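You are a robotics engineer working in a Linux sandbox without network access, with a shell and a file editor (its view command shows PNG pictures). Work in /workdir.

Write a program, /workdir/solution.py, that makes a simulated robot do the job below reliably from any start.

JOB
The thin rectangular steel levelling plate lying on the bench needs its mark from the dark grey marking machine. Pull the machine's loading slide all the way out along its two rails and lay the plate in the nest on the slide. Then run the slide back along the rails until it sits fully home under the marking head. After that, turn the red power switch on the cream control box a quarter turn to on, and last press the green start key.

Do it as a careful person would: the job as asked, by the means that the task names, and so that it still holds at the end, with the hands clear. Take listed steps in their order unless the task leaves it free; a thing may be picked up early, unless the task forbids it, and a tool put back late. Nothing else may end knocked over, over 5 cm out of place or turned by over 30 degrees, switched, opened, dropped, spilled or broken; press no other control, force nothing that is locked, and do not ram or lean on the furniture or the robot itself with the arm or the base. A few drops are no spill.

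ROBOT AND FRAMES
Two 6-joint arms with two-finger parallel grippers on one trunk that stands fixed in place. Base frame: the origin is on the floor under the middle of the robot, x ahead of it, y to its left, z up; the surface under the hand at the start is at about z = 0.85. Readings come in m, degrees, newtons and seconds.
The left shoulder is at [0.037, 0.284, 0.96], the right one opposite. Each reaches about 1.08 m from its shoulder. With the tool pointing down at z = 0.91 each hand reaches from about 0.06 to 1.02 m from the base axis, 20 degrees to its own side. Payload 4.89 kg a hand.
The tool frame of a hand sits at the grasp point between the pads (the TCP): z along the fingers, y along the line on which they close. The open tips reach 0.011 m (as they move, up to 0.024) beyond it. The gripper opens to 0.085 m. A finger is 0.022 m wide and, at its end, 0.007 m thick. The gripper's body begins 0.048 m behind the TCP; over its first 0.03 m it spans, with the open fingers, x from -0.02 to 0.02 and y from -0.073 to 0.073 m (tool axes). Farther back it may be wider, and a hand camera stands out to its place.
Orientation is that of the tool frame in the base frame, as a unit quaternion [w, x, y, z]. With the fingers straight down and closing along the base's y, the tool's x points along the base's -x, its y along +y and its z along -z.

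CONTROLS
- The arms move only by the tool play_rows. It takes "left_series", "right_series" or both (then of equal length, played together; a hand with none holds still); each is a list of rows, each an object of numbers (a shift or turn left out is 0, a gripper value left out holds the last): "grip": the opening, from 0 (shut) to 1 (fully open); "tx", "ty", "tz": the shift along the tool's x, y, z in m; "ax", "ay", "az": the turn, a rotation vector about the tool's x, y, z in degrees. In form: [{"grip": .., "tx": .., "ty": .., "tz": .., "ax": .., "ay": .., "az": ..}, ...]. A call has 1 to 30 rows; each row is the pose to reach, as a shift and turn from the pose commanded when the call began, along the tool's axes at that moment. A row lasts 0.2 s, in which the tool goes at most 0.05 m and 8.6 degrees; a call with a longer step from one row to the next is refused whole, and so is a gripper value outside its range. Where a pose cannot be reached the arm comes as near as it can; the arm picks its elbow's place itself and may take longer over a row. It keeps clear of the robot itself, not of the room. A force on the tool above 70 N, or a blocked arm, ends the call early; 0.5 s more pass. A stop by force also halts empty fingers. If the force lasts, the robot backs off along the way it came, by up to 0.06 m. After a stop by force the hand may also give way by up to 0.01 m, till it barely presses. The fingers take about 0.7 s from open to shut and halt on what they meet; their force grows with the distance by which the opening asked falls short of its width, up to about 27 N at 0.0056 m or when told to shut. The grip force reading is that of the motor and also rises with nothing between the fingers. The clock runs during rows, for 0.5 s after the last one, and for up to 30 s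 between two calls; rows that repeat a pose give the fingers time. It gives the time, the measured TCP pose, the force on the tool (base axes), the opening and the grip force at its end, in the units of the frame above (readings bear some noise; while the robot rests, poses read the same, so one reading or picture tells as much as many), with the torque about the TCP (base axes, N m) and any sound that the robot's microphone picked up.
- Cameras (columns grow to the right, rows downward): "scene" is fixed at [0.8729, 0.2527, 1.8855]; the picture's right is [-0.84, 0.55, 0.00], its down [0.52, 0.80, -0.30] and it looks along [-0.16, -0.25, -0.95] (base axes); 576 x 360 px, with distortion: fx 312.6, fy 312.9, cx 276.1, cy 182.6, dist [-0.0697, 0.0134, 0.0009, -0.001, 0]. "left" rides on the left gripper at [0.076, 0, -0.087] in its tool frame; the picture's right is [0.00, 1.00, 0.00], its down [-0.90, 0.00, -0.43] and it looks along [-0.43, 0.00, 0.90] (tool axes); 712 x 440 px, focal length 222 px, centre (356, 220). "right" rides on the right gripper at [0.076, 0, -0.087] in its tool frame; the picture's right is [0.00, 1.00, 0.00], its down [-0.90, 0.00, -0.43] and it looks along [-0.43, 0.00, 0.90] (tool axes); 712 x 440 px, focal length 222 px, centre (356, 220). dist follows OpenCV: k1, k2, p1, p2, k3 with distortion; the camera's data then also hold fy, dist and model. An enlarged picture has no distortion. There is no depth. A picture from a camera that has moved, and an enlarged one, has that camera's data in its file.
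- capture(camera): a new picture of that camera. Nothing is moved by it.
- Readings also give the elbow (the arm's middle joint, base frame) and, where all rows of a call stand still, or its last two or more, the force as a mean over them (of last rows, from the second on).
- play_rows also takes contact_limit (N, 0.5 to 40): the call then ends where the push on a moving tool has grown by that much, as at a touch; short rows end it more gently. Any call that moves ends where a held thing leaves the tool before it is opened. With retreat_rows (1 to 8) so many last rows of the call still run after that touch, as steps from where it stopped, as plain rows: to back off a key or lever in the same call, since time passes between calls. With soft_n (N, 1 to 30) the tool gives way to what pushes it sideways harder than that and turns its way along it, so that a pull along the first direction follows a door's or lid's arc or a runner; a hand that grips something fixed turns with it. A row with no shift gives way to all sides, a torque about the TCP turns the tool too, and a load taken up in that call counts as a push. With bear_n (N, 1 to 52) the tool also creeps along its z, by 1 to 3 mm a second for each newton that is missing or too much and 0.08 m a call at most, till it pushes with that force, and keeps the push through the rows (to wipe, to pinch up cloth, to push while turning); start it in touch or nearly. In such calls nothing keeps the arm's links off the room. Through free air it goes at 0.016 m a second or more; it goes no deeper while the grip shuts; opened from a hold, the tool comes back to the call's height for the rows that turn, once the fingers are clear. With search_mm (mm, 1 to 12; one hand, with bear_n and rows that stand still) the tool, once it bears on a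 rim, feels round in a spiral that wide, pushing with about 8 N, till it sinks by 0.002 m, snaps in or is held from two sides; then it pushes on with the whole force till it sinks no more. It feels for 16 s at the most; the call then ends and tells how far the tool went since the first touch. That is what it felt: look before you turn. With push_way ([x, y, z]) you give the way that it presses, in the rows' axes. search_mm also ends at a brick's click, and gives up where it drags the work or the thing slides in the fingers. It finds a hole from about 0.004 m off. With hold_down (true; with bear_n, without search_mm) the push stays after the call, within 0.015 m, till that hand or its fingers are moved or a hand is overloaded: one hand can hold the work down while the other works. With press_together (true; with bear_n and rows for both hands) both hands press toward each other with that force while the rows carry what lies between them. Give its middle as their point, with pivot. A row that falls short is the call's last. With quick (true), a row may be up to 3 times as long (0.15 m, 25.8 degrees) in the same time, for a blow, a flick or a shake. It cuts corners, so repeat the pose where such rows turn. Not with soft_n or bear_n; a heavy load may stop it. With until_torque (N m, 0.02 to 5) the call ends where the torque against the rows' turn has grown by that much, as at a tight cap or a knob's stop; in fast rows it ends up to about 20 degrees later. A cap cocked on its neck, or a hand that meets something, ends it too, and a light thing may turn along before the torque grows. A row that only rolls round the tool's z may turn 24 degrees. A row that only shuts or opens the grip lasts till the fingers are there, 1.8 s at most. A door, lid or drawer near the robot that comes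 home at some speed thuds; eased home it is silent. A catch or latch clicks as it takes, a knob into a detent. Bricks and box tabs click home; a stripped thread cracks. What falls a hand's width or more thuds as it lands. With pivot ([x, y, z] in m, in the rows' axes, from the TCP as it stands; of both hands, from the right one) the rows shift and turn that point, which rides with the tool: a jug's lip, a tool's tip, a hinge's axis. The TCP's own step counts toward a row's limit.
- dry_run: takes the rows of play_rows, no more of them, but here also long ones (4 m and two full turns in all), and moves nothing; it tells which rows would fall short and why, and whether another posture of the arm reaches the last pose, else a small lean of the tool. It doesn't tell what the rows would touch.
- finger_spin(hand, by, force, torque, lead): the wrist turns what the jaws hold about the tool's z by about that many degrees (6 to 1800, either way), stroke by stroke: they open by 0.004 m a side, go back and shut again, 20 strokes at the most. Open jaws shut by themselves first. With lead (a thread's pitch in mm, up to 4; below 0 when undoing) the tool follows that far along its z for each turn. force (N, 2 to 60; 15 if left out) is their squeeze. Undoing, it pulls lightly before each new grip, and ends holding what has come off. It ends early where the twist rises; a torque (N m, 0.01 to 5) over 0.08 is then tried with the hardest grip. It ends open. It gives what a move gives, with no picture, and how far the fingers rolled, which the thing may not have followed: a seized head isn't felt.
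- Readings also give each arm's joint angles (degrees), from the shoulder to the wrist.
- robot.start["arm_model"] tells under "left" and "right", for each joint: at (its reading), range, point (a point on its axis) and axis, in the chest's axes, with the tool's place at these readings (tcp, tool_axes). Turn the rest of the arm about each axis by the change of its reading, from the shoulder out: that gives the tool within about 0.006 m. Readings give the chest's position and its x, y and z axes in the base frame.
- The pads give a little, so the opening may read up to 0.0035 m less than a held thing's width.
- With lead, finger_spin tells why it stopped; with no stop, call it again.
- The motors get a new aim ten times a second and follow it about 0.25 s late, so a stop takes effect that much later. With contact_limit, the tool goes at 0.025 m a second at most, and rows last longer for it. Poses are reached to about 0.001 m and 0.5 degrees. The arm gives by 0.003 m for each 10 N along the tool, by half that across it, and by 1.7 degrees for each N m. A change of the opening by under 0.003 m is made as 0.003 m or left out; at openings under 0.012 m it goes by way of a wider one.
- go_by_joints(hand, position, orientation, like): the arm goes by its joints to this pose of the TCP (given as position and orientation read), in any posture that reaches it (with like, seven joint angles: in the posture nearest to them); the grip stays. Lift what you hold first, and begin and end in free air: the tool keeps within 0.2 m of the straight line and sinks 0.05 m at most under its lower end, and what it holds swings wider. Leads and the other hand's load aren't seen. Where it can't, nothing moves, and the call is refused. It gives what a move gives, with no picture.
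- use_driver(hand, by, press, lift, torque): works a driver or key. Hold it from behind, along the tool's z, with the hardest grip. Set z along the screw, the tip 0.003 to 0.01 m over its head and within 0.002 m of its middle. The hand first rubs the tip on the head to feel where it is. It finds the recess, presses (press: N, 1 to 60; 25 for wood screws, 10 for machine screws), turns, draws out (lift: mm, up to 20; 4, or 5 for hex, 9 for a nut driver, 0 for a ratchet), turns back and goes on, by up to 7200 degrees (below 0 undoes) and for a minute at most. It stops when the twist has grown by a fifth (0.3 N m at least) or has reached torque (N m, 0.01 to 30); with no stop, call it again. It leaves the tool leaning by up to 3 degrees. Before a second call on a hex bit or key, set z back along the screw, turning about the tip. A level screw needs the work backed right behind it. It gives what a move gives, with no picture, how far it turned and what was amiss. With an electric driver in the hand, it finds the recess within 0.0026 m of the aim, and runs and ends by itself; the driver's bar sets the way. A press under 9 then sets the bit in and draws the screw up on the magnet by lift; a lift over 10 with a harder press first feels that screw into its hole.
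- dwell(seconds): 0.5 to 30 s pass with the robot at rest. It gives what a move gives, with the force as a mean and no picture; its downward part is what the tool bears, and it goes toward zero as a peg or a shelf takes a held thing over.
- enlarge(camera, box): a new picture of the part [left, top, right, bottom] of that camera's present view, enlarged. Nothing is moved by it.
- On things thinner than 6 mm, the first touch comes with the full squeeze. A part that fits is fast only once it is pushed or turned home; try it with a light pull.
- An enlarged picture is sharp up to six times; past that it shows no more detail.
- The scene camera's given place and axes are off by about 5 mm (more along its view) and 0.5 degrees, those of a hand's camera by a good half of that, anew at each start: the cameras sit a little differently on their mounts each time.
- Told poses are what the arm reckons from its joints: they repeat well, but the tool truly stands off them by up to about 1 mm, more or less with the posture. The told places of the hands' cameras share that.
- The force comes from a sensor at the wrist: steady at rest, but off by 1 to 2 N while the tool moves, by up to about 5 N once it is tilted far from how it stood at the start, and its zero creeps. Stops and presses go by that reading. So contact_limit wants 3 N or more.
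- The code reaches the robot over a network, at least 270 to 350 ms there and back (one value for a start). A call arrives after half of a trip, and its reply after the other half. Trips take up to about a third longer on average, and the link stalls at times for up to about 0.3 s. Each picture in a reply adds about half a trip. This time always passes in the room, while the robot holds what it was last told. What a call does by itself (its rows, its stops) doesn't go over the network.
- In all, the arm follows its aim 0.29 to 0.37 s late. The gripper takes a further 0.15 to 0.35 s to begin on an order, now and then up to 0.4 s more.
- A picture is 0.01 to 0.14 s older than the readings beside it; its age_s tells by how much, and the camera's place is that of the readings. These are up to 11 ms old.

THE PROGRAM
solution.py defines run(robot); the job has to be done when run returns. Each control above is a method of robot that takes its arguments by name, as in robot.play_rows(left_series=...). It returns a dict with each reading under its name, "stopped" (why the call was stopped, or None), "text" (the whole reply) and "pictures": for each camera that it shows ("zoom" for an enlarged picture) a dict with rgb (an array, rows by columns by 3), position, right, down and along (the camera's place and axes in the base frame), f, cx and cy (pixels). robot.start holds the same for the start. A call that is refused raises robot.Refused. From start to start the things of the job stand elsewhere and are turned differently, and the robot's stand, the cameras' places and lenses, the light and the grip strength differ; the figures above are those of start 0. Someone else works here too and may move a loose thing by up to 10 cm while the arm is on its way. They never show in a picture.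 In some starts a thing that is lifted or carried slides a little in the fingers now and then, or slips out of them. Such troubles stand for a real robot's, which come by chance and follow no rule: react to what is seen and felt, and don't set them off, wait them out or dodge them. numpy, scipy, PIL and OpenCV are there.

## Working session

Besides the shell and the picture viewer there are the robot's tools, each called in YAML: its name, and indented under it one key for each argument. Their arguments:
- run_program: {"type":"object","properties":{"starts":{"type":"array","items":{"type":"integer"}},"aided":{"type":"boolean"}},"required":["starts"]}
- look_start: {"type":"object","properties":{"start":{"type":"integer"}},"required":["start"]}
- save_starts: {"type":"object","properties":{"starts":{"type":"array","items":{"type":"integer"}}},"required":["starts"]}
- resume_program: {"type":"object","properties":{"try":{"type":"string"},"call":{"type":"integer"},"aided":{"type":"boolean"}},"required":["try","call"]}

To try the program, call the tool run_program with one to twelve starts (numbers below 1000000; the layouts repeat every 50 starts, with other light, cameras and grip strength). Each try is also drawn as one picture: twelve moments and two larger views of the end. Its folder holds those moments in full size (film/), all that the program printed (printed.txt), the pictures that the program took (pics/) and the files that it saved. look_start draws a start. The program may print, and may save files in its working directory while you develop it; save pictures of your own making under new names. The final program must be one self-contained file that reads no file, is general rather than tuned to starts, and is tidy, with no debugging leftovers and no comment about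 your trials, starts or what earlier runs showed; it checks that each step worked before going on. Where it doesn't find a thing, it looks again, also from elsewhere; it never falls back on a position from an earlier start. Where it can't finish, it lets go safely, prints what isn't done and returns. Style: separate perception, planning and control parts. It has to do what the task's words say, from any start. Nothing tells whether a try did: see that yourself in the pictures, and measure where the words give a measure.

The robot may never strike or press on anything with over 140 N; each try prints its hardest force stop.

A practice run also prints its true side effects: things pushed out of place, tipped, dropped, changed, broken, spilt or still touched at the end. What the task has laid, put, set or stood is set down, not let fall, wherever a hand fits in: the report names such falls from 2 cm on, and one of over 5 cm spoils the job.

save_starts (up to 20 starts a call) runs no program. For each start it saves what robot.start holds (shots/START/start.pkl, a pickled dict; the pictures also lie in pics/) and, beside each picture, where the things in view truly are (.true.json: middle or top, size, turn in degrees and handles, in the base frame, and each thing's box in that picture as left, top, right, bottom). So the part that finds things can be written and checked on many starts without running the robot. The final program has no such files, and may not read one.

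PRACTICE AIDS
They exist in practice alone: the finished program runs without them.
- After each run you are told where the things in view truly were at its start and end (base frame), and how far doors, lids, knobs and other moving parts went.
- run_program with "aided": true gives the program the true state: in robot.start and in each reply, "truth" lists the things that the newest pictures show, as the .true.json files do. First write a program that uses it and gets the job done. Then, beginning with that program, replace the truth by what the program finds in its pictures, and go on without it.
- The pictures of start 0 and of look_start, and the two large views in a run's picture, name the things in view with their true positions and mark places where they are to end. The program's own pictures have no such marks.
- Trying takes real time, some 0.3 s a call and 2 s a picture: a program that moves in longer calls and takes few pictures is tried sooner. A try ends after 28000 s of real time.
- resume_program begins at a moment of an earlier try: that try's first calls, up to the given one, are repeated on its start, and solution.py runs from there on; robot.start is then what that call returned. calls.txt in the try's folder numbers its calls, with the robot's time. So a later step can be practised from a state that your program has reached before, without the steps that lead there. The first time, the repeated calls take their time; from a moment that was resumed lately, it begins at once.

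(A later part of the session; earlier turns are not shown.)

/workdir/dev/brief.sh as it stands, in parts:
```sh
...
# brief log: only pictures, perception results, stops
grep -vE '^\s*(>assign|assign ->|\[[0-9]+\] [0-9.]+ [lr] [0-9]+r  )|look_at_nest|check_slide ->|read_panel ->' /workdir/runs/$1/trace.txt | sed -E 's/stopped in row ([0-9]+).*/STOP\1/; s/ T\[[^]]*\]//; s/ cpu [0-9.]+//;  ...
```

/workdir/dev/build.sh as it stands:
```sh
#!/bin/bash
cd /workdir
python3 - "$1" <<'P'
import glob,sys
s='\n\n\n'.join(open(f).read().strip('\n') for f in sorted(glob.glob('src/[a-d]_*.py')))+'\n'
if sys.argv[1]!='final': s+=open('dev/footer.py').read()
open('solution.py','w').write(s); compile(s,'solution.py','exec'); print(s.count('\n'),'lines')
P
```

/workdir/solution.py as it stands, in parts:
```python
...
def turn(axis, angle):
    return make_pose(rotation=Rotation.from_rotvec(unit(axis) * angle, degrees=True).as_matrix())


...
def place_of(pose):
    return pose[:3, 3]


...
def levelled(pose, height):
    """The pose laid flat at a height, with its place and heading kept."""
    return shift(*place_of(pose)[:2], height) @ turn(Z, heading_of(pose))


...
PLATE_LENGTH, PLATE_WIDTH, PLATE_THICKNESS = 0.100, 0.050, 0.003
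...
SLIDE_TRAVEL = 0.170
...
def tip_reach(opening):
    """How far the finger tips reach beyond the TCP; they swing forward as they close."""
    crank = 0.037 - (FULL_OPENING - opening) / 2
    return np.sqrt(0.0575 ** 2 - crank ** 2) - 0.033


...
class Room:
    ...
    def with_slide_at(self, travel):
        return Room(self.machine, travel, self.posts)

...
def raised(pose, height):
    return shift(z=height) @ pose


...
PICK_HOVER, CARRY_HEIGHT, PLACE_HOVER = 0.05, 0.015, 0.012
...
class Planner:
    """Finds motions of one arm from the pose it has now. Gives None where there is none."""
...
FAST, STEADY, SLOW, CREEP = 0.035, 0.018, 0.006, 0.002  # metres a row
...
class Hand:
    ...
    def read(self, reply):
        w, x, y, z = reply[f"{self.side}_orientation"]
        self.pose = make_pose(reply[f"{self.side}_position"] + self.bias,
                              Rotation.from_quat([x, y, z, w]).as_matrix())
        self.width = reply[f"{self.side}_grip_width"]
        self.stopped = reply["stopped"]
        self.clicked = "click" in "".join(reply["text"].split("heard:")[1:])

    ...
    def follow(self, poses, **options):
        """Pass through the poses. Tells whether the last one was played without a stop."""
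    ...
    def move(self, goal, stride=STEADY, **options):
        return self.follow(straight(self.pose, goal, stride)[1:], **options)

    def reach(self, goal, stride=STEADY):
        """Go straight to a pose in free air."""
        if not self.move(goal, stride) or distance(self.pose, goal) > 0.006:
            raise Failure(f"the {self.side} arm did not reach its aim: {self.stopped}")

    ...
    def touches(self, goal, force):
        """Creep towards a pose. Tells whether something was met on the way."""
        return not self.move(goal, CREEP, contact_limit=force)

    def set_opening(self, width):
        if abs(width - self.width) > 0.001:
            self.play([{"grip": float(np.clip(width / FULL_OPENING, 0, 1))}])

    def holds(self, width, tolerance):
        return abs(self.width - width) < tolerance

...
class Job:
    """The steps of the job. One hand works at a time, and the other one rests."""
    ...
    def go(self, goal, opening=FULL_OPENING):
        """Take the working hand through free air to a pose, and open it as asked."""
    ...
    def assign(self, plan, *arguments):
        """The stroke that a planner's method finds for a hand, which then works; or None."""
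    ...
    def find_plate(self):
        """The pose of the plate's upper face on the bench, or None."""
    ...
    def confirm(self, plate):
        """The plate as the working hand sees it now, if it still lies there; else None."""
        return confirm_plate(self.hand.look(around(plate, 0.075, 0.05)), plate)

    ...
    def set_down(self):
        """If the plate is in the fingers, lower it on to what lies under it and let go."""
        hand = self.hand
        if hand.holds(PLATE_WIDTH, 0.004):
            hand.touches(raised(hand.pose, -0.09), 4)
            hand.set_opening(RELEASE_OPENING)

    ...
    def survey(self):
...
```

```bash
cd /workdir; cat src/a_head.py; cat src/c_planning.py
```

```text
"""Load the levelling plate into the dot-peen marker and start the marking.

The job: pull the slide out, lay the plate in its nest, run the slide home, turn the power
switch on, press the start key.

The file has four parts: the shapes of the things, perception, planning and control.
Lengths are in metres and angles in degrees. A pose is a 4 x 4 matrix, in the base frame
unless something else is said.
"""
from collections import namedtuple
from itertools import islice, pairwise, product

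import cv2
import numpy as np
from scipy.ndimage import map_coordinates
from scipy.spatial.transform import Rotation

X, Y, Z = np.eye(3)


class Failure(Exception):
    """A step could not be done."""


def unit(vector):
    vector = np.asarray(vector, float)
    return vector / np.linalg.norm(vector, axis=-1, keepdims=True)


def make_pose(position=(0, 0, 0), rotation=np.eye(3)):
    pose = np.eye(4)
    pose[:3, :3], pose[:3, 3] = rotation, position
    return pose


def shift(x=0.0, y=0.0, z=0.0):
    return make_pose((x, y, z))


def turn(axis, angle):
    return make_pose(rotation=Rotation.from_rotvec(unit(axis) * angle, degrees=True).as_matrix())


def from_twist(twist):
    """The pose that a shift and a rotation vector (six numbers) describe."""
    return make_pose(twist[:3], Rotation.from_rotvec(twist[3:], degrees=True).as_matrix())


def twist_between(start, end):
    """Shift and rotation vector from one pose to another, in the axes of the first."""
    step = np.linalg.inv(start) @ end
    return np.r_[step[:3, 3], Rotation.from_matrix(step[:3, :3]).as_rotvec(degrees=True)]


def transform(pose, points):
    return np.asarray(points, float) @ pose[:3, :3].T + pose[:3, 3]


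def place_of(pose):
    return pose[:3, 3]


def heading_of(pose):
    return np.degrees(np.arctan2(pose[1, 0], pose[0, 0]))


def levelled(pose, height):
    """The pose laid flat at a height, with its place and heading kept."""
    return shift(*place_of(pose)[:2], height) @ turn(Z, heading_of(pose))


def around(pose, half_x, half_y, half_z=0.0):
    """The corners of a box around the origin of a pose."""
    return transform(pose, list(product((-half_x, half_x), (-half_y, half_y), (-half_z, half_z))))


def distance(pose, other):
    return np.linalg.norm(place_of(pose) - place_of(other))


# ======================================================================================
# Shapes of the things
# ======================================================================================
# The machine frame has its origin on the bench top under the marking head; x runs along
# the rails away from the head, y towards the control box and z up.

BENCH_HEIGHT = 0.85
BENCH_FRONT, BENCH_END = 0.417, 0.42

PLATE_LENGTH, PLATE_WIDTH, PLATE_THICKNESS = 0.100, 0.050, 0.003
HOLE_OFFSET, HOLE_RADIUS = 0.025, 0.0088

SLIDE_TRAVEL = 0.170
NEST_HEIGHT = 0.050
FENCE_HEIGHT = 0.003
FENCES = ((0.024, 0.0317, -0.0342, 0.0342), (-0.0317, -0.024, -0.0342, 0.0342),
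          (-0.0192, 0.0192, 0.054, 0.0616), (-0.0192, 0.0192, -0.0616, -0.054))
# The plate is a little wider than the room between the long fences. Laid off the middle by
# this much, it comes down on the nest's floor along one of them and leans on the other.
SEAT_OFFSET = 0.0025
HANDLE = np.array([0.079, 0.0, 0.050])
RAIL_END, RAIL_INNER, RAIL_OUTER, RAIL_HEIGHT = 0.190, 0.047, 0.056, 0.037

# The panel frame is parallel to the machine frame and lies where the switch's axis meets
# the front of the control box. Seen from the front, switch angles count clockwise from up.
PANEL_IN_MACHINE = shift(0.0705, 0.190, 0.066)
PANEL_FRONT = make_pose(rotation=np.column_stack([Y, Z, X]))
LABEL_SIDE = 0.070
WING_FOOT, WING_TOP = 0.010, 0.0265
SWITCH_ON = 45.0
KEY_FACE = np.array([0.012, 0.140, 0.004])
KEY_RADIUS, KEY_TRAVEL = 0.012, 0.005
DISPLAY = (0.035, 0.105, 0.059, 0.077)

# Room to keep out of, as boxes (x from, x to, y from, y to, z from, z to).
FIXTURES = {
    "bench": (-0.3, BENCH_FRONT, -2.0, BENCH_END, -BENCH_HEIGHT, 0.0),
    "wall": (-1.0, -0.29, -2.0, 2.0, -BENCH_HEIGHT, 2.0),
    "base": (-0.2, 0.115, -0.11, 0.11, -0.1, 0.022),
    "left rail": (-0.065, RAIL_END + 0.003, -RAIL_OUTER, -RAIL_INNER, 0.006, RAIL_HEIGHT),
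    "right rail": (-0.065, RAIL_END + 0.003, RAIL_INNER, RAIL_OUTER, 0.006, RAIL_HEIGHT),
    "column": (-0.2, -0.05, -0.045, 0.045, 0.0, 0.18),
    "head": (-0.2, 0.05, -0.06, 0.06, 0.17, 0.33),
    "stylus": (-0.008, 0.008, -0.008, 0.008, 0.095, 0.18),
    "control box": (-0.08, 0.072, 0.145, 0.375, -0.1, 0.17),
    "switch": (0.07, 0.096, 0.176, 0.204, 0.052, 0.080),
    "dial": (0.07, 0.096, 0.246, 0.274, 0.052, 0.080),
    "key": (0.07, 0.084, 0.315, 0.345, 0.055, 0.085),
    "feet of the other machines": (-0.3, 0.125, -2.0, -0.372, -0.1, 0.03),
    "fronts of the other machines": (-0.3, 0.105, -2.0, -0.54, 0.0, 0.2),
    "other machines": (-0.3, 0.07, -2.0, -0.36, 0.0, 0.55),
    "stock for the other machines": (0.0, BENCH_FRONT, -2.0, -0.66, 0.0, 0.08),
}
SLIDE_PARTS = {
    "table": (-0.039, 0.041, -0.069, 0.069, 0.036, NEST_HEIGHT + FENCE_HEIGHT),
    "lip": (0.041, 0.050, -0.046, 0.046, 0.028, 0.063),
    "handle": (0.050, 0.086, -0.041, 0.041, 0.043, 0.057),
}
POST_RADIUS, POST_HEIGHT = 0.011, 0.060  # the copper electrodes that stand about

FULL_OPENING = 0.085
FINGER_HALF_WIDTH = 0.011


def tip_reach(opening):
    """How far the finger tips reach beyond the TCP; they swing forward as they close."""
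    crank = 0.037 - (FULL_OPENING - opening) / 2
    return np.sqrt(0.0575 ** 2 - crank ** 2) - 0.033


# ======================================================================================
# Planning
# ======================================================================================

class Arm:
    """The kinematics of an arm with its elbow up. The right arm mirrors the left one."""

    SHOULDER = np.array([0.06, 0.42, 0.96])
    UPPER_ARM, FOREARM, WRIST_OFFSET, WRIST_LINK, TOOL = 0.425, 0.392, 0.134, 0.100, 0.2423
    LOWEST = np.array([-160, -85, 18, -55, 25, -168])
    HIGHEST = np.array([160, 100, 155, 260, 155, 168])

    def __init__(self, side):
        self.mirror = np.array([1, 1 if side == "left" else -1, 1])

    @staticmethod
    def plane(swing):
        """Directions outward and sideways of the plane in which the arm bends."""
        return np.cos(swing) * X - np.sin(swing) * Y, np.sin(swing) * X + np.cos(swing) * Y

    @np.errstate(invalid="ignore")
    def solve(self, poses):
        """Six joint angles for each tool pose; NaN where it is out of reach."""
        def dot(a, b):
            return np.sum(a * b, axis=1, keepdims=True)

        x, z, tcp = (np.asarray(poses)[:, :3, i] * self.mirror for i in (0, 2, 3))
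        ahead, left, up = np.hsplit(tcp - self.TOOL * z - self.SHOULDER, 3)
        radius = np.sqrt(ahead ** 2 + left ** 2 - self.WRIST_OFFSET ** 2)
        swing = -np.arctan2(left, ahead) - np.arctan2(self.WRIST_OFFSET, radius)
        outward, sideways = self.plane(swing)
        pitch = np.arctan2(-dot(z, Z), dot(z, outward))
        link = np.sin(pitch) * outward + np.cos(pitch) * Z
        radius, up = radius - self.WRIST_LINK * np.sin(pitch), up - self.WRIST_LINK * np.cos(pitch)
        a, b = self.UPPER_ARM, self.FOREARM
        elbow = np.arccos((radius ** 2 + up ** 2 - a * a - b * b) / (2 * a * b))
        shoulder = np.arctan2(radius, up) - np.arctan2(b * np.sin(elbow), a + b * np.cos(elbow))
        roll = np.arctan2(dot(x, np.cross(z, link)), -dot(x, link))
        return np.degrees(np.hstack([swing, shoulder, elbow, shoulder + elbow - pitch + np.pi / 2,
                                     np.arccos(-dot(z, sideways)), roll]))

    def place(self, joints):
        """The tool poses at these joint angles, and the centres of spheres around the links."""
        def bearing(angle):
            return np.sin(angle) * outward + np.cos(angle) * Z

        swing, shoulder, elbow, bend, yaw, roll = np.hsplit(np.radians(joints), 6)
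        outward, sideways = self.plane(swing)
        pitch = shoulder + elbow - bend + np.pi / 2
        upper, fore = self.UPPER_ARM * bearing(shoulder), self.FOREARM * bearing(shoulder + elbow)
        link, offset = bearing(pitch), -self.WRIST_OFFSET * sideways
        z = np.sin(yaw) * bearing(pitch + np.pi / 2) - np.cos(yaw) * sideways
        x = np.sin(roll) * np.cross(z, link) - np.cos(roll) * link
        wrist = self.SHOULDER + upper + fore + offset
        tcp = wrist + self.WRIST_LINK * link + self.TOOL * z

        poses = np.tile(np.eye(4), (len(joints), 1, 1))
        x, z, tcp = x * self.mirror, z * self.mirror, tcp * self.mirror
        poses[:, :3] = np.stack([x, np.cross(z, x), z, tcp], axis=2)
        centres = [self.SHOULDER + share * upper + offset for share in (0.6, 0.8, 1)]
        centres += [self.SHOULDER + upper + share * fore for share in np.linspace(0, 1, 6)]
        centres += [wrist - offset / 2, wrist - 0.02 * link, wrist + 0.04 * link]
        return poses, np.stack(centres, axis=1) * self.mirror

    def within_limits(self, joints):
        return np.all((joints >= self.LOWEST) & (joints <= self.HIGHEST))


LINK_RADIUS = 0.062


def finger_spheres(opening):
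    """Spheres (x, y, z, radius) around the fingers, in the tool frame."""
    half, tip = opening / 2, tip_reach(opening)
    sections = ((0.0035, 0.0035, 0.008), (0.005, 0.012, 0.006), (0.009, 0.025, 0.004),
                (0.013, 0.042, 0.002))
    return np.array([(x, side * (half + radius), tip - back, radius)
                     for radius, back, spread in sections
                     for side, x in product((1, -1), (-spread, 0, spread))])


def body_spheres(opening):
    """Spheres around the gripper's body, the camera and the wrist, in the tool frame."""
    knuckles = [(0, side * y, z, radius) for side in (1, -1) for y, z, radius in
                ((0.3 * opening + 0.028, -0.058, 0.023), (0.045, -0.085, 0.03))]
    shaft = [(0, 0, -back, 0.05) for back in (0.095, 0.13, 0.165, 0.2)]
    return np.array(knuckles + shaft + [(0, 0, -0.255, LINK_RADIUS), (0.084, 0, -0.104, 0.036)])


def plate_spheres(pose):
    """Spheres along the rim of the plate, whose upper face has this pose."""
    radius = PLATE_THICKNESS / 2
    rim = np.concatenate([edge.points for edge in plate_edges(0.007)]) - radius * Z
    corners = around(shift(z=-radius), PLATE_LENGTH / 2, PLATE_WIDTH / 2)
    centres = transform(pose, np.vstack([rim, corners]))
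    return np.column_stack([centres, np.full(len(centres), radius)])


class Room:
    """What stands in the way, as boxes in the machine frame."""

    def __init__(self, machine, travel, posts):
        self.machine, self.travel, self.posts = machine, travel, posts
        self.boxes = dict(FIXTURES)
        for name, box in SLIDE_PARTS.items():
            self.boxes[name] = np.add(box, (travel, travel, 0, 0, 0, 0))
        half = POST_RADIUS + 0.005
        for number, (x, y) in enumerate(posts):
            self.boxes[f"post {number}"] = (x - half, x + half, y - half, y + half, 0, POST_HEIGHT)

    @property
    def nest(self):
        return self.machine @ shift(self.travel, 0, NEST_HEIGHT)

    def with_slide_at(self, travel):
        return Room(self.machine, travel, self.posts)

    def gap(self, centres, radii, without=()):
        """The least gap between any of the spheres and any box."""
        boxes = np.array([box for name, box in self.boxes.items() if name not in without])
        local = transform(np.linalg.inv(self.machine), centres)[..., None, :]
        outside = np.maximum(np.maximum(boxes[:, ::2] - local, local - boxes[:, 1::2]), 0)
        return np.min(np.sqrt(np.sum(outside ** 2, axis=-1).min(axis=-1)) - radii)

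    def gap_along(self, poses, spheres, without=()):
        """The least gap of spheres that ride along with the poses."""
        centres = np.einsum("nij,sj->nsi", poses[:, :3, :3], spheres[:, :3]) + poses[:, None, :3, 3]
        return self.gap(centres, spheres[:, 3], without)


DEGREES_PER_METRE = 150  # a path may turn by this much in place of going a metre


def effort(start, end):
    twist = twist_between(start, end)
    return max(np.linalg.norm(twist[:3]), np.linalg.norm(twist[3:]) / DEGREES_PER_METRE)


def straight(start, end, stride):
    """Poses along a straight line, both ends included."""
    shares = np.linspace(0, 1, int(effort(start, end) / stride) + 2)
    twist = twist_between(start, end)
    steps = np.tile(np.eye(4), (len(shares), 1, 1))
    steps[:, :3, :3] = Rotation.from_rotvec(np.outer(shares, twist[3:]), degrees=True).as_matrix()
    steps[:, :3, 3] = np.outer(shares, twist[:3])
    return start @ steps


def sweep(arm, start, end, stride):
    """The poses that the tool passes as the joints go evenly from one set of angles to another."""
    samples = arm.place(np.linspace(start, end, 9))[0]
    longest = max(effort(*pair) for pair in pairwise(samples))
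    return arm.place(np.linspace(start, end, int(8.5 * longest / stride) + 2))[0]


def pointing(point, azimuth=0.0, lean=0.0, roll=0.0):
    """The tool at a point with its fingers down and its wrist leaning towards `azimuth`.

    Without roll, the camera is on that side too.
    """
    return shift(*point) @ turn(Z, azimuth) @ turn(Y, lean) @ turn(X, 180) @ turn(Z, roll)


def by_tip(opening, corner=0.0):
    """From the end of the fingers, or one of its corners (+1 or -1 along x), to the TCP."""
    return shift(-corner * FINGER_HALF_WIDTH, 0, -tip_reach(opening))


def raised(pose, height):
    return shift(z=height) @ pose


# A stroke is a row of tool poses joined by straight lines. It begins in free air; only the
# fingers may come near the things named in `touching`.
Stroke = namedtuple("Stroke", "poses opening touching", defaults=(FULL_OPENING, ()))

WORK_GAP, TRANSIT_GAP = 0.003, 0.02
HANDLE_OPENING, SWITCH_OPENING, DRAG_OPENING = 0.024, 0.024, 0.016
PICK_OPENINGS, RELEASE_OPENING = (0.070, 0.062), 0.056
PICK_HOVER, CARRY_HEIGHT, PLACE_HOVER = 0.05, 0.015, 0.012
FINGER_PLAY = 0.001  # how far the finger tips go before the plate under them follows
ON_SLIDE = ("table", "lip")


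def seat_in(nest, side=1):
    """The plate's upper face as it is let go over the nest, level on top of the fences."""
    return nest @ shift(side * SEAT_OFFSET, 0, FENCE_HEIGHT + PLATE_THICKNESS) @ turn(Z, 90)


def is_seated(plate, nest, slack=0.0):
    """Whether one long side of the plate and both its ends lie inside their fences."""
    across, along, _ = np.abs(transform(np.linalg.inv(nest), place_of(plate)))
    turned = abs((heading_of(plate) - heading_of(nest)) % 180 - 90)
    least = 0.0013 + FENCES[0][3] * np.radians(turned)
    return least - slack < across < 0.004 + slack and along < 0.0032 + slack and turned < 2


def nearest_seat(plate, nest):
    """The seat that the plate can slide to: at the front fence only if it has dropped in there."""
    across = transform(np.linalg.inv(nest), place_of(plate))[0]
    seat = levelled(seat_in(nest, -1 if across < -0.001 else 1), place_of(plate)[2])
    return min(both_ways(seat), key=lambda face: effort(face, plate))


def is_on_bench(plate):
    return place_of(plate)[2] < BENCH_HEIGHT + NEST_HEIGHT / 2


def both_ways(plate):
    return plate, plate @ turn(Z, 180)


class Planner:
    """Finds motions of one arm from the pose it has now. Gives None where there is none."""

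    def __init__(self, arm, room, pose):
        self.arm, self.room, self.pose = arm, room, pose
        self.joints = arm.solve([pose])[0]

    def clearance(self, poses, opening, touching=()):
        joints = self.arm.solve(poses)
        if np.isnan(joints).any() or np.any(np.abs(np.diff(joints, axis=0)) > 30):
            return -np.inf
        return min(self.room.gap(self.arm.place(joints)[1], LINK_RADIUS),
                   self.room.gap_along(poses, body_spheres(opening)),
                   self.room.gap_along(poses, finger_spheres(opening), touching))

    def allows(self, stroke, gap=WORK_GAP):
        if not self.arm.within_limits(self.arm.solve(stroke.poses)):
            return False
        legs = [straight(*pair, 0.008) for pair in pairwise(stroke.poses)]
        path = np.concatenate([stroke.poses[:1], *legs])
        return self.clearance(path, stroke.opening, stroke.touching) > gap

    def joint_travel(self, stroke):
        return np.nan_to_num(np.abs(self.arm.solve(stroke.poses[:1]) - self.joints).max(), nan=999)

    def choose(self, groups, gap=WORK_GAP):
        """From the first group that has a possible stroke, the one that is nearest to hand."""
        strokes = (stroke for group in groups for stroke in sorted(group, key=self.joint_travel))
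        return next((stroke for stroke in strokes if self.allows(stroke, gap)), None)

    def route(self, goal, opening, stride):
        """Legs of a way through free air; where need be the arm rises or folds on the way."""
        start, end = self.joints, self.arm.solve([goal])[0]
        gap = min(TRANSIT_GAP, *(self.clearance(pose[None], opening) for pose in (self.pose, goal)))
        rise, fold = np.array([0, -1, 0, -1, 0, 0]), np.array([0, -0.7, 1, 0.3, 0, 0])
        for up, back in sorted(product((0, 4, 8, 15, 25, 35), (0, 8, 20, 35)), key=sum):
            first, last = (np.clip(joints + up * rise + back * fold, Arm.LOWEST, Arm.HIGHEST)
                           for joints in (start, end))
            for via in ([first], [last], [first, last]) if up + back else ([],):
                legs = list(pairwise([start, *via, end]))
                if all(self.clearance(sweep(self.arm, *leg, 0.012), opening) > gap - 0.001
                       for leg in legs):
                    return [sweep(self.arm, *leg, stride) for leg in legs]
        return None

    def viewpoint(self, frame, azimuths, leans, standoff):
        """A pose with the origin of a frame in front of the open fingers."""
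        def stroke(azimuth, lean):
            return Stroke([frame @ pointing((0, 0, 0), azimuth, lean) @ shift(z=-standoff)])

        return self.choose(([stroke(azimuth, lean) for azimuth in azimuths] for lean in leans),
                           TRANSIT_GAP)

    def move_slide(self, travel):
        """Come down on the handle with a finger behind its bar, take it along, and leave."""
        def stroke(lean, roll):
            first, last = (self.room.machine @ shift(x=x) @ pointing(HANDLE, 0, lean, roll)
                           @ shift(z=-0.012) for x in (self.room.travel, travel))
            above = shift(z=-0.05)
            return Stroke([first @ above, first, last, last @ above],
                          HANDLE_OPENING, tuple(SLIDE_PARTS))

        return self.choose([stroke(lean, 90), stroke(lean, -90)] for lean in (28, 36, 20, 45))

    def place(self, hold, nest):
        """Bring down the plate, which has the pose `hold` in the tool frame, into the nest."""
        poses = [seat @ np.linalg.inv(hold) for seat in both_ways(seat_in(nest))]
        strokes = [Stroke([raised(pose, PLACE_HOVER), pose, raised(pose, PICK_HOVER)],
                          RELEASE_OPENING, ON_SLIDE) for pose in poses]
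        return [stroke for stroke in sorted(strokes, key=self.joint_travel) if self.allows(stroke)]

    def grasps(self):
        """The most upright ways to take the plate across its width that let it reach the nest."""
        for lean in (0, 12, 24):
            grasps = [pointing((offset, 0, -PLATE_THICKNESS), 0, tilt)
                      @ by_tip(PLATE_WIDTH, np.sign(tilt))
                      for offset, tilt in product((0, 0.012, -0.012), sorted({lean, -lean}))]
            grasps = [grasp for grasp in grasps if self.place(np.linalg.inv(grasp), self.room.nest)]
            if grasps:
                return grasps
        return []

    def pick(self, plate, grasps=None, gap=WORK_GAP):
        """Come down over the plate with a finger at each long side, so that it can be carried."""
        for grasp, opening in product(grasps or self.grasps(), PICK_OPENINGS):
            strokes = [Stroke([raised(face @ grasp, PICK_HOVER), face @ grasp], opening, ("bench",))
                       for face in both_ways(plate)]
            for stroke in sorted(strokes, key=self.joint_travel):
                holder = Planner(self.arm, self.room, stroke.poses[1])
                if self.allows(stroke, gap) and holder.carry(np.linalg.inv(grasp)):
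                    return stroke
        return None

    def carry(self, hold):
        """A way for the held plate to just over the nest, low over the bench where that is free."""
        nest, lifted = self.room.nest, raised(self.pose, CARRY_HEIGHT)
        low = place_of(lifted @ hold)[2] - place_of(nest)[2]
        high = POST_HEIGHT + 0.02 - NEST_HEIGHT
        near_side = np.sign(transform(np.linalg.inv(nest), place_of(lifted))[1]) or 1
        goals = [stroke.poses[0] for stroke in self.place(hold, nest)]

        def station(goal, x, y, z):
            return shift(*transform(nest, (x, y, z)) - place_of(goal @ hold)) @ goal

        ways = []
        if low < 0:
            for side, corner, goal in product((near_side, -near_side), (0, 0.14), goals):
                gate = (0, side * 0.14)
                level = place_of(goal @ hold)[2] - place_of(nest)[2]
                ways.append([lifted, station(goal, corner, gate[1], low), station(goal, *gate, low),
                             station(goal, *gate, level), goal])
        for goal in goals:
            ways.append([raised(lifted, max(high - low, 0)), station(goal, 0, 0, high), goal])
        for way in ways:
            path = np.concatenate([straight(*pair, 0.008) for pair in pairwise(way)])
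            if (self.allows(Stroke(way, PLATE_WIDTH, ON_SLIDE[1:]))
                    and self.room.gap_along(path, plate_spheres(hold)) > WORK_GAP):
                return way
        return None

    def shove(self, plate, target):
        """Press the finger tips on the plate and slide it to another level pose."""
        touching = ("bench",) if is_on_bench(plate) else ON_SLIDE
        overshoot = FINGER_PLAY * unit(place_of(target) - place_of(plate))
        motion = shift(*overshoot) @ target @ np.linalg.inv(plate)

        def stroke(offset, azimuth, lean):
            tips = plate @ pointing((offset, 0, 0), azimuth, lean)
            first = tips @ by_tip(DRAG_OPENING, np.sign(lean))
            last = motion @ first
            return Stroke([raised(first, PICK_HOVER), first, last, raised(last, PICK_HOVER)],
                          DRAG_OPENING, touching)

        offsets, leans = (0, 0.012, -0.012, 0.04, -0.04), (0, 20, 35, 48)
        return self.choose([stroke(offset, azimuth, lean) for azimuth in range(0, 360, 30)]
                           for offset, lean in product(offsets, leans))

    def drag_clear(self, plate, picker):
        """The shortest drag over the bench to a place where the planner `picker` can pick it."""
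        grasps = picker.grasps()[:1]
        if not grasps:
            return None
        rim = plate_spheres(np.eye(4))
        rails = ("bench", "left rail", "right rail")
        room_now = self.room.gap_along(plate[None], rim, rails)
        for length, bearing in product(np.arange(0.03, 0.31, 0.03), np.radians(range(0, 360, 20))):
            target = shift(length * np.cos(bearing), length * np.sin(bearing)) @ plate
            x, y, _ = transform(np.linalg.inv(self.room.machine), place_of(target))
            spare = shift(*0.015 * unit(place_of(plate) - place_of(target))) @ target
            if (x < BENCH_FRONT - 0.045 and y < BENCH_END - 0.045
                    and picker.pick(target, grasps, 0.012) and picker.pick(spare, grasps)
                    and self.room.gap_along(straight(plate, target, 0.008), rim, rails)
                    > min(0.006, room_now - 0.001)):
                stroke = self.shove(plate, target)
                if stroke:
                    return stroke
        return None

    def turn_switch(self, panel, angle):
        """Take the switch's wing with the corners of the fingers and roll about its axis."""
        def stroke(lean):
            grasp = pointing((WING_FOOT + 0.003, 0, 0), 0, lean) @ by_tip(SWITCH_OPENING, -1)
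            end = SWITCH_ON + 3
            arc = [panel @ turn(-X, step) @ grasp
                   for step in np.linspace(angle, end, int(abs(end - angle) / 4) + 2)]
            away = shift(*0.04 * panel[:3, 0])
            return Stroke([away @ arc[0], *arc, away @ arc[-1]], SWITCH_OPENING, ("switch",))

        return self.choose([stroke(lean)] for lean in (45, 52, 38))

    def press_key(self, panel, key):
        """Push the key in with a corner of the shut fingers."""
        def stroke(lean, roll):
            touch = turn(X, roll) @ pointing((0, 0, 0), 0, lean) @ by_tip(0, -1)
            poses = [panel @ shift(*key + out * X) @ touch for out in (0.04, 0.008, -KEY_TRAVEL)]
            return Stroke(poses, 0.0, ("key", "control box"))

        return self.choose([stroke(lean, roll)] for roll in (0, 25, -25) for lean in (45, 55, 35))
```

```bash
cd /workdir; for d in runs/019_start*; do echo $d; awk '/>pick_plate/{p=1} />lay_plate/{p=0} p' $d/trace.txt | grep -E "contact_limit|w0.050|w0.04|TRUE|w0.0 " | sed -E 's/stopped in row ([0-9]+).*/STOP\1/; s/^ +//' | cut -c1-150 | head -8; done 2>&1 | head -120; ls runs/019_start67/pics
```

```text
runs/019_start108
[31] enlarge left TRUE plate [0.65, 0.307, 0.851] yaw -140.0 tilt 0 slide 0.17
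[34] 72.0 l 7r {'contact_limit': 4} [ 374.4 -282.8   18.1][ 40.5 -12.    0. ] w0.0703 F[0.3, 0.3, -0.5] T[-0.09, 0.05, 0.01]  STOP7
[37] enlarge left TRUE plate [0.65, 0.307, 0.852] yaw -140.0 tilt 0 slide 0.17
runs/019_start50
[37] enlarge left TRUE plate [0.929, 0.308, 0.851] yaw -124.0 tilt 0 slide 0.17
[40] 79.2 l 7r {'contact_limit': 4} [ 279.6 -305.6   16.6][100.9  -0.2   0.1] w0.0705 F[-0.2, -0.6, 3.4] T[0.1, -0.02, 0.05]  
[43] enlarge left TRUE plate [0.928, 0.308, 0.852] yaw -124.0 tilt 0 slide 0.17
runs/019_start52
[28] enlarge left TRUE plate [0.544, 0.123, 0.851] yaw 19.0 tilt 0 slide 0.17
[31] 62.4 l 8r {'contact_limit': 4} [372.2  98.7  16.6][-115.7    0.1    0.1] w0.07 F[0.1, 0.2, 0.9] T[-0.01, -0.02, 0.01]  STOP8
[34] enlarge left TRUE plate [0.544, 0.123, 0.852] yaw 20.0 tilt 0 slide 0.17
runs/019_start53
[30] enlarge left TRUE plate [0.671, 0.042, 0.851] yaw -122.0 tilt 0 slide 0.17
[33] 75.2 l 6r {'contact_limit': 4} [270.8  79.4  18. ][103.3   0.    0. ] w0.062 F[0.4, 0.3, 1.4] T[-0.04, 0.02, -0.01]  STOP6
[36] enlarge left TRUE plate [0.671, 0.042, 0.852] yaw -122.0 tilt 0 slide 0.17
runs/019_start56
[28] enlarge left TRUE plate [0.895, 0.441, 0.851] yaw -35.0 tilt 0 slide 0.17
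[31] 68.0 l 7r {'contact_limit': 4} [ 347.7 -326.2   16.5][10.6 -0.  -0.1] w0.07 F[0.2, 0.9, 0.0] T[-0.17, 0.01, 0.02]  STOP7
[33] 72.1 l 1r  [ 346.8 -326.1   21.2][10.1  0.  -0. ] w0.0502 F[-0.3, 0.1, -0.8] T[-0.02, 0.07, -0.02]  
[34] enlarge left TRUE plate [0.895, 0.441, 0.852] yaw -35.0 tilt 0 slide 0.17
[35] 73.8 l 1r  [ 346.6 -326.1   36. ][10.1  0.  -0. ] w0.0502 F[-0.3, 0.1, -2.7] T[-0.02, -0.03, 0.0]  
[36] 78.2 l 17r  [ 267.7 -242.7   36. ][-34.7  -0.    0.2] w0.0502 F[-0.1, 0.6, -1.5] T[-0.1, -0.01, -0.01]  
[37] 82.6 l 17r  [ 188.3 -159.    36.7][-79.4  -0.1   0.1] w0.0502 F[0.1, 0.6, -1.5] T[-0.1, 0.03, -0.02]  
[38] 86.9 l 16r  [171.7   1.   86.3][-90.1   0.    0. ] w0.0502 F[1.0, 1.6, -2.2] T[-0.23, 0.16, 0.0]  
runs/019_start58
[31] enlarge left TRUE plate [0.65, 0.307, 0.851] yaw -140.0 tilt 0 slide 0.17
[34] 74.7 l 8r {'contact_limit': 4} [ 375.6 -282.6   18.2][ 40.5 -12.1  -0. ] w0.0699 F[1.0, -0.6, 0.6] T[0.07, 0.12, -0.02]  STOP8
[36] 78.5 l 1r  [ 375.3 -281.5   23.2][ 40.1 -12.1   0. ] w0.0501 F[0.5, 0.2, 0.2] T[-0.02, 0.06, -0.02]  
[37] enlarge left TRUE plate [0.65, 0.306, 0.852] yaw -140.0 tilt 0 slide 0.17
[38] 80.3 l 1r  [ 375.4 -281.5   37.7][ 40.1 -12.1   0. ] w0.0501 F[0.4, -0.3, -1.7] T[0.03, 0.08, -0.02]  
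[39] 84.6 l 16r  [ 204.3 -155.9   39. ][ 81.9 -12.1   0.5] w0.0501 F[-0.6, -0.1, -1.0] T[0.02, -0.06, 0.01]  
[40] 88.7 l 15r  [173.5   7.   86.8][ 90.2 -11.7  -0.3] w0.0501 F[0.0, 0.2, -0.7] T[-0.01, 0.01, 0.01]  
runs/019_start64
[37] enlarge left TRUE plate [0.925, 0.356, 0.851] yaw -137.0 tilt 0 slide 0.17
[40] 79.5 l 7r {'contact_limit': 4} [ 315.8 -286.2   16.1][88.  -0.1 -0. ] w0.0704 F[0.2, 0.5, 0.6] T[-0.05, 0.0, 0.02]  STOP7
[43] enlarge left TRUE plate [0.925, 0.356, 0.852] yaw -137.0 tilt 0 slide 0.17
runs/019_start67
[29] enlarge left TRUE plate [0.571, 0.087, 0.851] yaw 146.0 tilt 0 slide 0.17
[32] 69.9 l 7r {'contact_limit': 4} [327.4 105.3  16. ][10.6  0.3  0.2] w0.0699 F[0.4, 0.0, 0.9] T[0.02, 0.04, 0.01]  STOP7
[34] 73.9 l 1r  [326.8 105.4  26.6][11.2  0.3 -0.1] w0.0 F[-1.5, -1.1, 10.3] T[-0.05, 0.07, -0.01]  
[39] capture left TRUE plate [0.582, 0.102, 0.851] yaw 146.0 tilt 0 slide 0.17
[42] enlarge left TRUE plate [0.582, 0.102, 0.851] yaw 146.0 tilt 0 slide 0.17
[45] 92.2 l 7r {'contact_limit': 4} [330.3  86.6  15.9][11.   0.1  0.1] w0.0699 F[-0.5, 0.1, 0.3] T[-0.01, -0.1, -0.02]  STOP7
[47] 96.5 l 1r  [330.4  87.   21. ][11.   0.1  0.1] w0.0501 F[-0.6, -0.1, -0.3] T[0.02, -0.05, -0.03]  
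[48] enlarge left TRUE plate [0.581, 0.102, 0.852] yaw 146.0 tilt 0 slide 0.17
runs/019_start71
[31] enlarge left TRUE plate [0.866, 0.283, 0.851] yaw -4.0 tilt 0 slide 0.17
[34] 68.2 l 7r {'contact_limit': 4} [ 208.2 -192.5   16.1][41.1  0.  -0. ] w0.0704 F[-0.1, 0.6, 2.5] T[-0.06, -0.02, 0.0]  
[37] enlarge left TRUE plate [0.865, 0.283, 0.852] yaw -4.0 tilt 0 slide 0.17
runs/019_start74
[28] enlarge left TRUE plate [0.752, 0.331, 0.851] yaw 64.0 tilt 0 slide 0.17
[31] capture left TRUE plate [0.752, 0.331, 0.851] yaw 64.0 tilt 0 slide 0.17
[34] enlarge left TRUE plate [0.752, 0.331, 0.851] yaw 64.0 tilt 0 slide 0.17
[37] 70.2 l 7r {'contact_limit': 4} [ 372.1 -144.7   16.9][-71.4  -0.2   0.1] w0.0705 F[-0.5, -0.1, 1.0] T[0.03, -0.03, 0.0]  STOP7
[40] enlarge left TRUE plate [0.751, 0.331, 0.852] yaw 64.0 tilt 0 slide 0.17
runs/019_start76
[29] enlarge left TRUE plate [0.872, 0.442, 0.851] yaw 6.0 tilt 0 slide 0.17
[32] capture left TRUE plate [0.872, 0.442, 0.851] yaw 6.0 tilt 0 slide 0.17
[35] enlarge left TRUE plate [0.872, 0.442, 0.851] yaw 6.0 tilt 0 slide 0.17
[38] 80.2 l 7r {'contact_limit': 4} [ 313.7 -309.8   16.1][50.9 -0.1 -0. ] w0.0705 F[-0.3, 0.5, 2.0] T[-0.05, 0.0, 0.02]  
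[40] 84.2 l 1r  [ 314.6 -310.    21. ][51.2  0.  -0. ] w0.0501 F[-1.1, 0.5, 4.0] T[-0.1, -0.15, -0.02]  
[41] enlarge left TRUE plate [0.872, 0.442, 0.852] yaw 6.0 tilt 0 slide 0.17
[42] 86.2 l 1r  [ 314.6 -310.3   34.9][51.2 -0.1 -0. ] w0.0501 F[-0.4, 0.3, -0.1] T[-0.02, -0.06, -0.01]  
[43] 90.0 l 14r  [ 177.7 -151.5   36.4][87.3  0.3 -0. ] w0.0501 F[-0.2, 1.1, -1.0] T[-0.17, 0.0, 0.0]  
runs/019_start79
[28] enlarge left TRUE plate [0.877, 0.137, 0.851] yaw 4.0 tilt 0 slide 0.17
[31] 63.7 l 8r {'contact_limit': 4} [ 196.2 -147.    16.2][49.3 -0.2 -0. ] w0.0705 F[-0.3, -0.3, 1.1] T[0.06, -0.03, 0.01]  STOP8
[34] enlarge left TRUE plate [0.877, 0.138, 0.852] yaw 4.0 tilt 0 slide 0.17
000_left.json
000_left.png
000_right.json
000_right.png
000_scene.json
000_scene.png
006_scene.json
006_scene.png
007_zoom.json
007_zoom.png
010_zoom.json
010_zoom.png
013_zoom.json
013_zoom.png
015_left.json
015_left.png
033_zoom.json
033_zoom.png
038_zoom.json
038_zoom.png
051_left.json
051_left.png
054_zoom.json
054_zoom.png
062_zoom.json
062_zoom.png
070_left.json
070_left.png
073_zoom.json
073_zoom.png
081_zoom.json
081_zoom.png
088_left.json
088_left.png
091_zoom.json
091_zoom.png
095_left.json
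095_left.png
099_zoom.json
099_zoom.png
106_zoom.json
106_zoom.png
113_left.json
113_left.png
116_zoom.json
116_zoom.png
123_zoom.json
123_zoom.png
128_zoom.json
128_zoom.png
136_zoom.json
136_zoom.png
150_zoom.json
150_zoom.png
153_zoom.json
153_zoom.png
154_zoom.json
154_zoom.png
169_zoom.json
169_zoom.png
170_zoom.json
170_zoom.png
```

```bash
cd /workdir; cat runs/019_start67/calls.txt | sed -n 28,112p | cut -c1-140; python3 - <<'P'
import cv2,numpy as np
d='runs/019_start67/pics/'
ims=[cv2.resize(cv2.imread(d+f'{n}_zoom.png'),(640,400)) for n in ('062','081','106','123')]
cv2.imwrite('/tmp/a.png',np.vstack([np.hstack(ims[:2]),np.hstack(ims[2:])]))
P
```

```text
28 63.9 s play_rows
29 64.2 s enlarge
30 66.0 s play_rows
31 67.2 s play_rows
32 69.9 s play_rows
33 71.5 s play_rows
34 73.9 s play_rows
35 76.6 s play_rows
36 78.3 s play_rows
37 80.2 s play_rows
38 81.8 s play_rows
39 82.2 s capture
40 84.4 s play_rows
41 86.3 s play_rows
42 86.6 s enlarge
43 88.3 s play_rows
44 89.6 s play_rows
45 92.2 s play_rows
46 93.9 s play_rows
47 96.5 s play_rows
48 96.9 s enlarge
49 98.4 s play_rows
50 100.5 s play_rows
51 102.2 s play_rows
52 104.0 s play_rows
53 106.2 s play_rows
54 106.6 s capture
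55 108.7 s play_rows
56 110.6 s play_rows
57 111.0 s enlarge
58 112.7 s play_rows
59 114.0 s play_rows
60 116.6 s play_rows
61 118.2 s play_rows
62 120.5 s play_rows
63 120.9 s enlarge
64 122.4 s play_rows
65 123.4 s play_rows
66 125.1 s play_rows
67 126.9 s play_rows
68 129.0 s play_rows
69 129.3 s capture
70 131.4 s play_rows
71 133.2 s play_rows
72 133.6 s enlarge
73 135.7 s play_rows
74 137.3 s play_rows
75 137.8 s capture
76 140.1 s play_rows
77 142.1 s play_rows
78 142.5 s enlarge
79 144.2 s play_rows
80 145.4 s play_rows
81 147.8 s play_rows
82 149.5 s play_rows
83 152.1 s play_rows
84 152.5 s enlarge
85 153.9 s play_rows
86 155.0 s play_rows
87 156.7 s play_rows
88 158.6 s play_rows
89 160.8 s play_rows
90 161.3 s capture
91 163.4 s play_rows
92 165.3 s play_rows
93 165.7 s enlarge
94 167.3 s play_rows
95 168.7 s play_rows
96 171.2 s play_rows
97 172.8 s play_rows
98 175.3 s play_rows
99 175.7 s enlarge
100 177.3 s play_rows
101 183.1 s play_rows
102 188.8 s play_rows
103 189.2 s enlarge
104 191.0 s play_rows
105 192.9 s play_rows
106 194.6 s play_rows
107 196.3 s play_rows
108 197.6 s play_rows
109 199.5 s play_rows
110 199.9 s enlarge
111 202.5 s play_rows
112 204.7 s play_rows
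```

View /tmp/a.png

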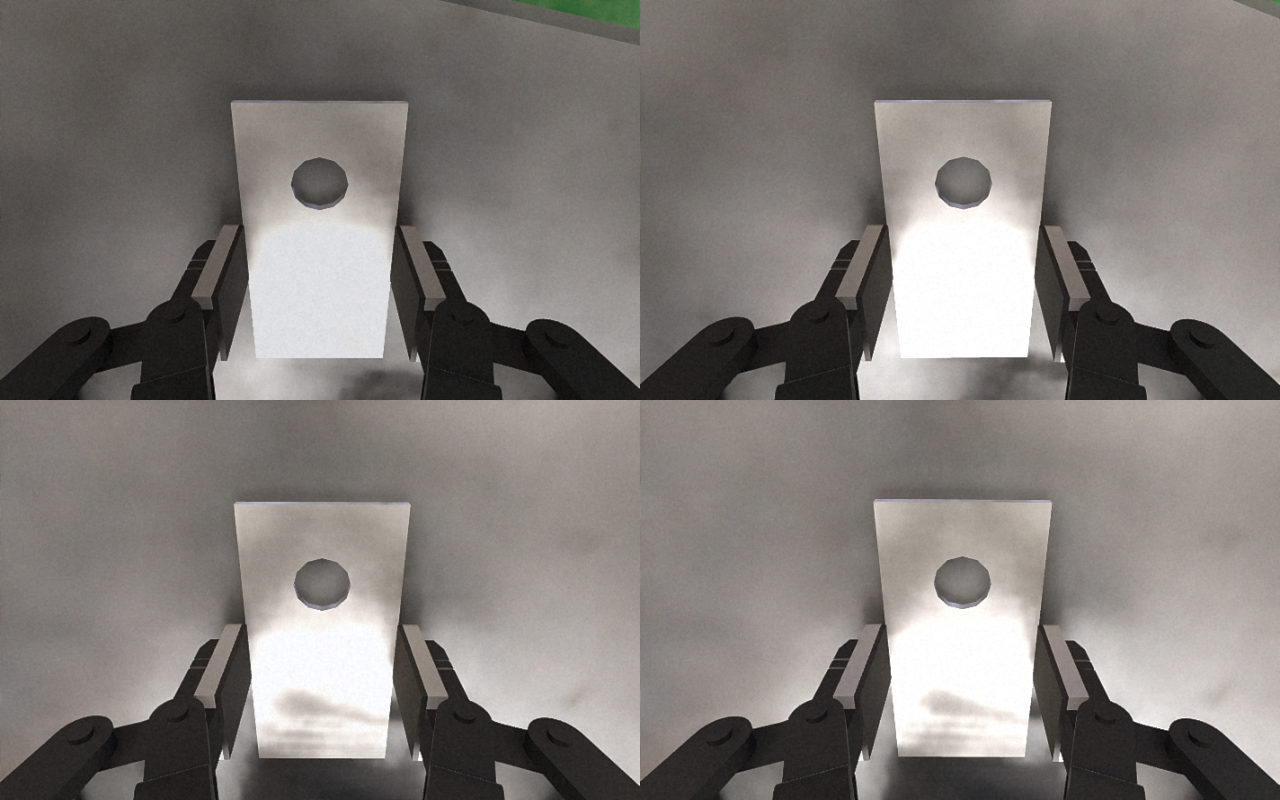

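```bash
cd /workdir; cat dev/footer.py | head -80; cat dev/inject.py
```

```text
# ---------------- dev tracing ----------------
import time as _time, functools as _ft, traceback as _tb
np.set_printoptions(precision=1,suppress=True,linewidth=220)
_S={'job':None,'truth':{},'n':0,'depth':0,'clock':0}
def _rel(P):
    j=_S['job']; M=j.room.machine if j and j.room else np.eye(4)
    Q=np.linalg.inv(M)@P; e=Rotation.from_matrix(Q[:3,:3]).as_euler('ZYX',degrees=True)
    return f"{place_of(Q)*1000}{e}"
def _f(v):
    if isinstance(v,np.ndarray) and v.shape==(4,4): return _rel(v)+f" W{place_of(v)*1000} h{heading_of(v):.1f}"
    if isinstance(v,Stroke): return f"Stroke(op {v.opening} "+' '.join(_rel(p) for p in (v.poses if len(v.poses)<6 else v.poses[:2]))+")"
    if isinstance(v,View): return 'view'
    if isinstance(v,(tuple,list)): return '('+', '.join(_f(x) for x in v)+')'
    if isinstance(v,np.ndarray): return str(v*1000)
    if isinstance(v,float): return '%.4f'%v
    return str(v)
def _p(*a): print('  '*_S['depth']+' '.join(str(x) for x in a))
def _wrap(fn,name,enter=False):
    @_ft.wraps(fn)
    def w(*a,**k):
        if enter: _p(f">{name} t={_S['clock']}"); _S['depth']+=1
        t=_time.process_time()
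        try: r=fn(*a,**k)
        finally:
            if enter: _S['depth']-=1
        if not enter or r is not None: _p(f"{name} -> {_f(r)}"+(f" cpu {_time.process_time()-t:.1f}" if not enter else ''))
        return r
    return w
for _n in ('locate_nest','locate_plate','confirm_plate','locate_plate_on_slide','locate_held_plate','locate_posts','locate_panel','switch_angle','locate_key','display_is_lit','is_seated','nest_is_loaded'):
    globals()[_n]=_wrap(globals()[_n],_n)
_cm=calibrate_mount
def calibrate_mount(v,m):
    r=_cm(v,m); _p('calib',None if r is None else np.round(twist_between(np.eye(4),r)*[1e3,1e3,1e3,1,1,1],2).tolist()); return r
_fo=fit_outline
def fit_outline(view,edges,*a,**k):
    m=_fo(view,edges,*a,**k)
    if len(edges)==4 and a[1] is LYING_FLAT: _p('  confirm support',np.round(m.support,2).tolist())
    if len(edges)==14: _S.setdefault('ns',[]).append(round(float(m.support.mean()),2))
    return m
_ln=locate_nest
def locate_nest(*a,**k):
    _S['ns']=[]; r=_ln(*a,**k); _p('  nest support',_S['ns']); return r
_bp=best_plate
def best_plate(ms,*a):
    ms=list(ms); top=sorted(ms,key=lambda m:-m.support.mean())[:2]
    _p('  support',[np.round(m.support,2).tolist() for m in top]); return _bp(ms,*a)
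for _n,_v in list(vars(Job).items()):
    if callable(_v) and _n not in('__init__','planner','go','begin','scene_view','places_to_look','note_posts','nest_views','assign','refine_nest','find_nest','plate_from_afar','confirm','take_viewpoint','nest_from_afar'): setattr(Job,_n,_wrap(_v,_n,True))
class _Spy:
    def __init__(s,robot): s.r=robot; s.start=robot.start; s.Refused=robot.Refused
    def __getattr__(s,name):
        def call(**k):
            r=getattr(s.r,name)(**k); _S['n']+=1
            T={t['name']:t for t in r.get('truth',[])}
            pl=T.get('one hundred by fifty millimetre levelling plate'); sl=T.get('dot-peen marker loading slide')
            tr=(f" TRUE plate {pl['centre']} yaw {pl['yaw']} tilt {pl.get('tilt')}" if pl else '')+(f" slide {sl['now']}" if sl else '')
            if 'clock' in r:
                _S['clock']=r['clock']; n='right' if 'right_series' in k else 'left'
                q=r[n+'_orientation']; P=make_pose(r[n+'_position'],Rotation.from_quat([q[1],q[2],q[3],q[0]]).as_matrix())
                o={a:b for a,b in k.items() if 'series' not in a and a!='push_way'}
                heard=[l for l in r['text'].split('\n') if 'heard' in l or 'short' in l]
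                _p(f"[{_S['n']}] {r['clock']} {n[0]} {len(k.get(n+'_series',[]))}r {o or ''} {_rel(P@turn(X,180))} w{r[n+'_grip_width']} F{r[n+'_contact_force']} T{r[n+'_ft_torque']}",heard or '',(r['stopped'] or '')[:110])
            else: _p(f"[{_S['n']}] {name} {k.get('camera')}{tr}")
            return r
        return call
_init=Job.__init__
def _ji(s,robot): _S['job']=s; s.room=None; _init(s,robot)
Job.__init__=_ji
_run=run
def run(robot):
    import io,contextlib
    buf=io.StringIO()
    try:
        with contextlib.redirect_stdout(buf): _run(_Spy(robot))
    finally:
        t=buf.getvalue(); open('trace.txt','w').write(t)
        print(' '.join(l.strip().split()[0][1:] for l in t.split('\n') if l.strip().startswith('>') and l.strip().split()[0][1:] in ('slide_plate','pull_slide_out','pick_plate','carry_plate','lay_plate','seat_plate','push_slide_home','find_plate','read_panel','calibrate')))
        print('\n'.join(l for l in t.split('\n') if l.startswith(('Stopped','Not done','The '))))


# ---- dev: let the plate fall once at a chosen place on the way in
_carry=Job.carry_plate
def _carry_drop(self,hold):
    if _S.get('dropped'): return _carry(self,hold)
    _S['dropped']=True
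    u=(abs(self.robot.start['left_position'][0])*9973.1+abs(self.robot.start['right_position'][1])*7919.3)%1
    y0=DROP[0]+u*(DROP[1]-DROP[0])
    hand,way=self.hand,self.planner().carry(hold)
    path=np.concatenate([straight(*pair,STEADY)[1:] for pair in pairwise(way[:-1])])
    a,b=way[-2],way[-1]; d=distance(a,b)
    stop=shift(*(place_of(a)-place_of(b))*y0/d)@b
    hand.move(way[0]); hand.follow(path); hand.move(stop)
    _p('DROP at',y0); hand.set_opening(0.06); hand.set_opening(0)
    self.scene_view()
    return False
Job.carry_plate=_carry_drop
```

```bash
cd /workdir; cat > dev/margin.py <<'P'

# ---- dev: how much height margin has the grasp?
def run(robot):
    job=Job(robot); job.survey()
    out=[]
    for delta in DELTAS:
        plate=job.find_plate()
        drawn=job.room.with_slide_at(SLIDE_TRAVEL)
        room=job.room; job.room=drawn
        stroke=job.assign(Planner.pick,plate); job.room=room
        hand=job.hand
        job.go(stroke.poses[0],stroke.opening)
        seen=job.confirm(plate)
        if seen is None: out.append((delta,'moved')); continue
        seen=levelled(seen,place_of(plate)[2])
        grasp=seen@np.linalg.inv(plate)@stroke.poses[1]
        swing=tip_reach(PLATE_WIDTH)-tip_reach(stroke.opening)
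        hand.reach(raised(grasp,0.02)); hand.reach(raised(grasp,0.007))
        touched=hand.touches(raised(grasp,-swing-0.004),4)
        zt=place_of(hand.pose)[2]
        level=zt+swing+delta/1000-place_of(grasp)[2]
        hand.move(raised(grasp,level),CREEP); z0=place_of(hand.pose)[2]
        r=robot.play_rows(**{hand.side+'_series':[{'grip':0}]}); hand.read(r)
        s=f"d {delta} touch {touched} {zt*1e3-850:.1f} z {z0*1e3-850:.1f} -> {place_of(hand.pose)[2]*1e3-850:.1f} w {hand.width} Fz {r[hand.side+'_contact_force'][2]} gf {r[hand.side+'_grip_force']}"
        if hand.holds(PLATE_WIDTH,0.004):
            base=raised(hand.pose,0.015); t0=r['clock']
            ok=hand.move(base) and hand.follow(np.array([base@turn(Z,a) for a in (6,12,18,12,6,0,-6,-12,-18,-12,-6,0)*2]))
            s+=f" held {ok and hand.holds(PLATE_WIDTH,0.004)} {(hand.stopped or '')[:20]}"
            job.set_down()
        else: hand.set_opening(stroke.opening)
        hand.reach(raised(hand.pose,PICK_HOVER))
        print(s)
P
dev/build.sh final; echo "DELTAS=(0.3,-0.7,0.3,-0.7,0.8,1.3,1.8,2.3)" >> solution.py; cat dev/margin.py >> solution.py
```

```text
1503 lines
```

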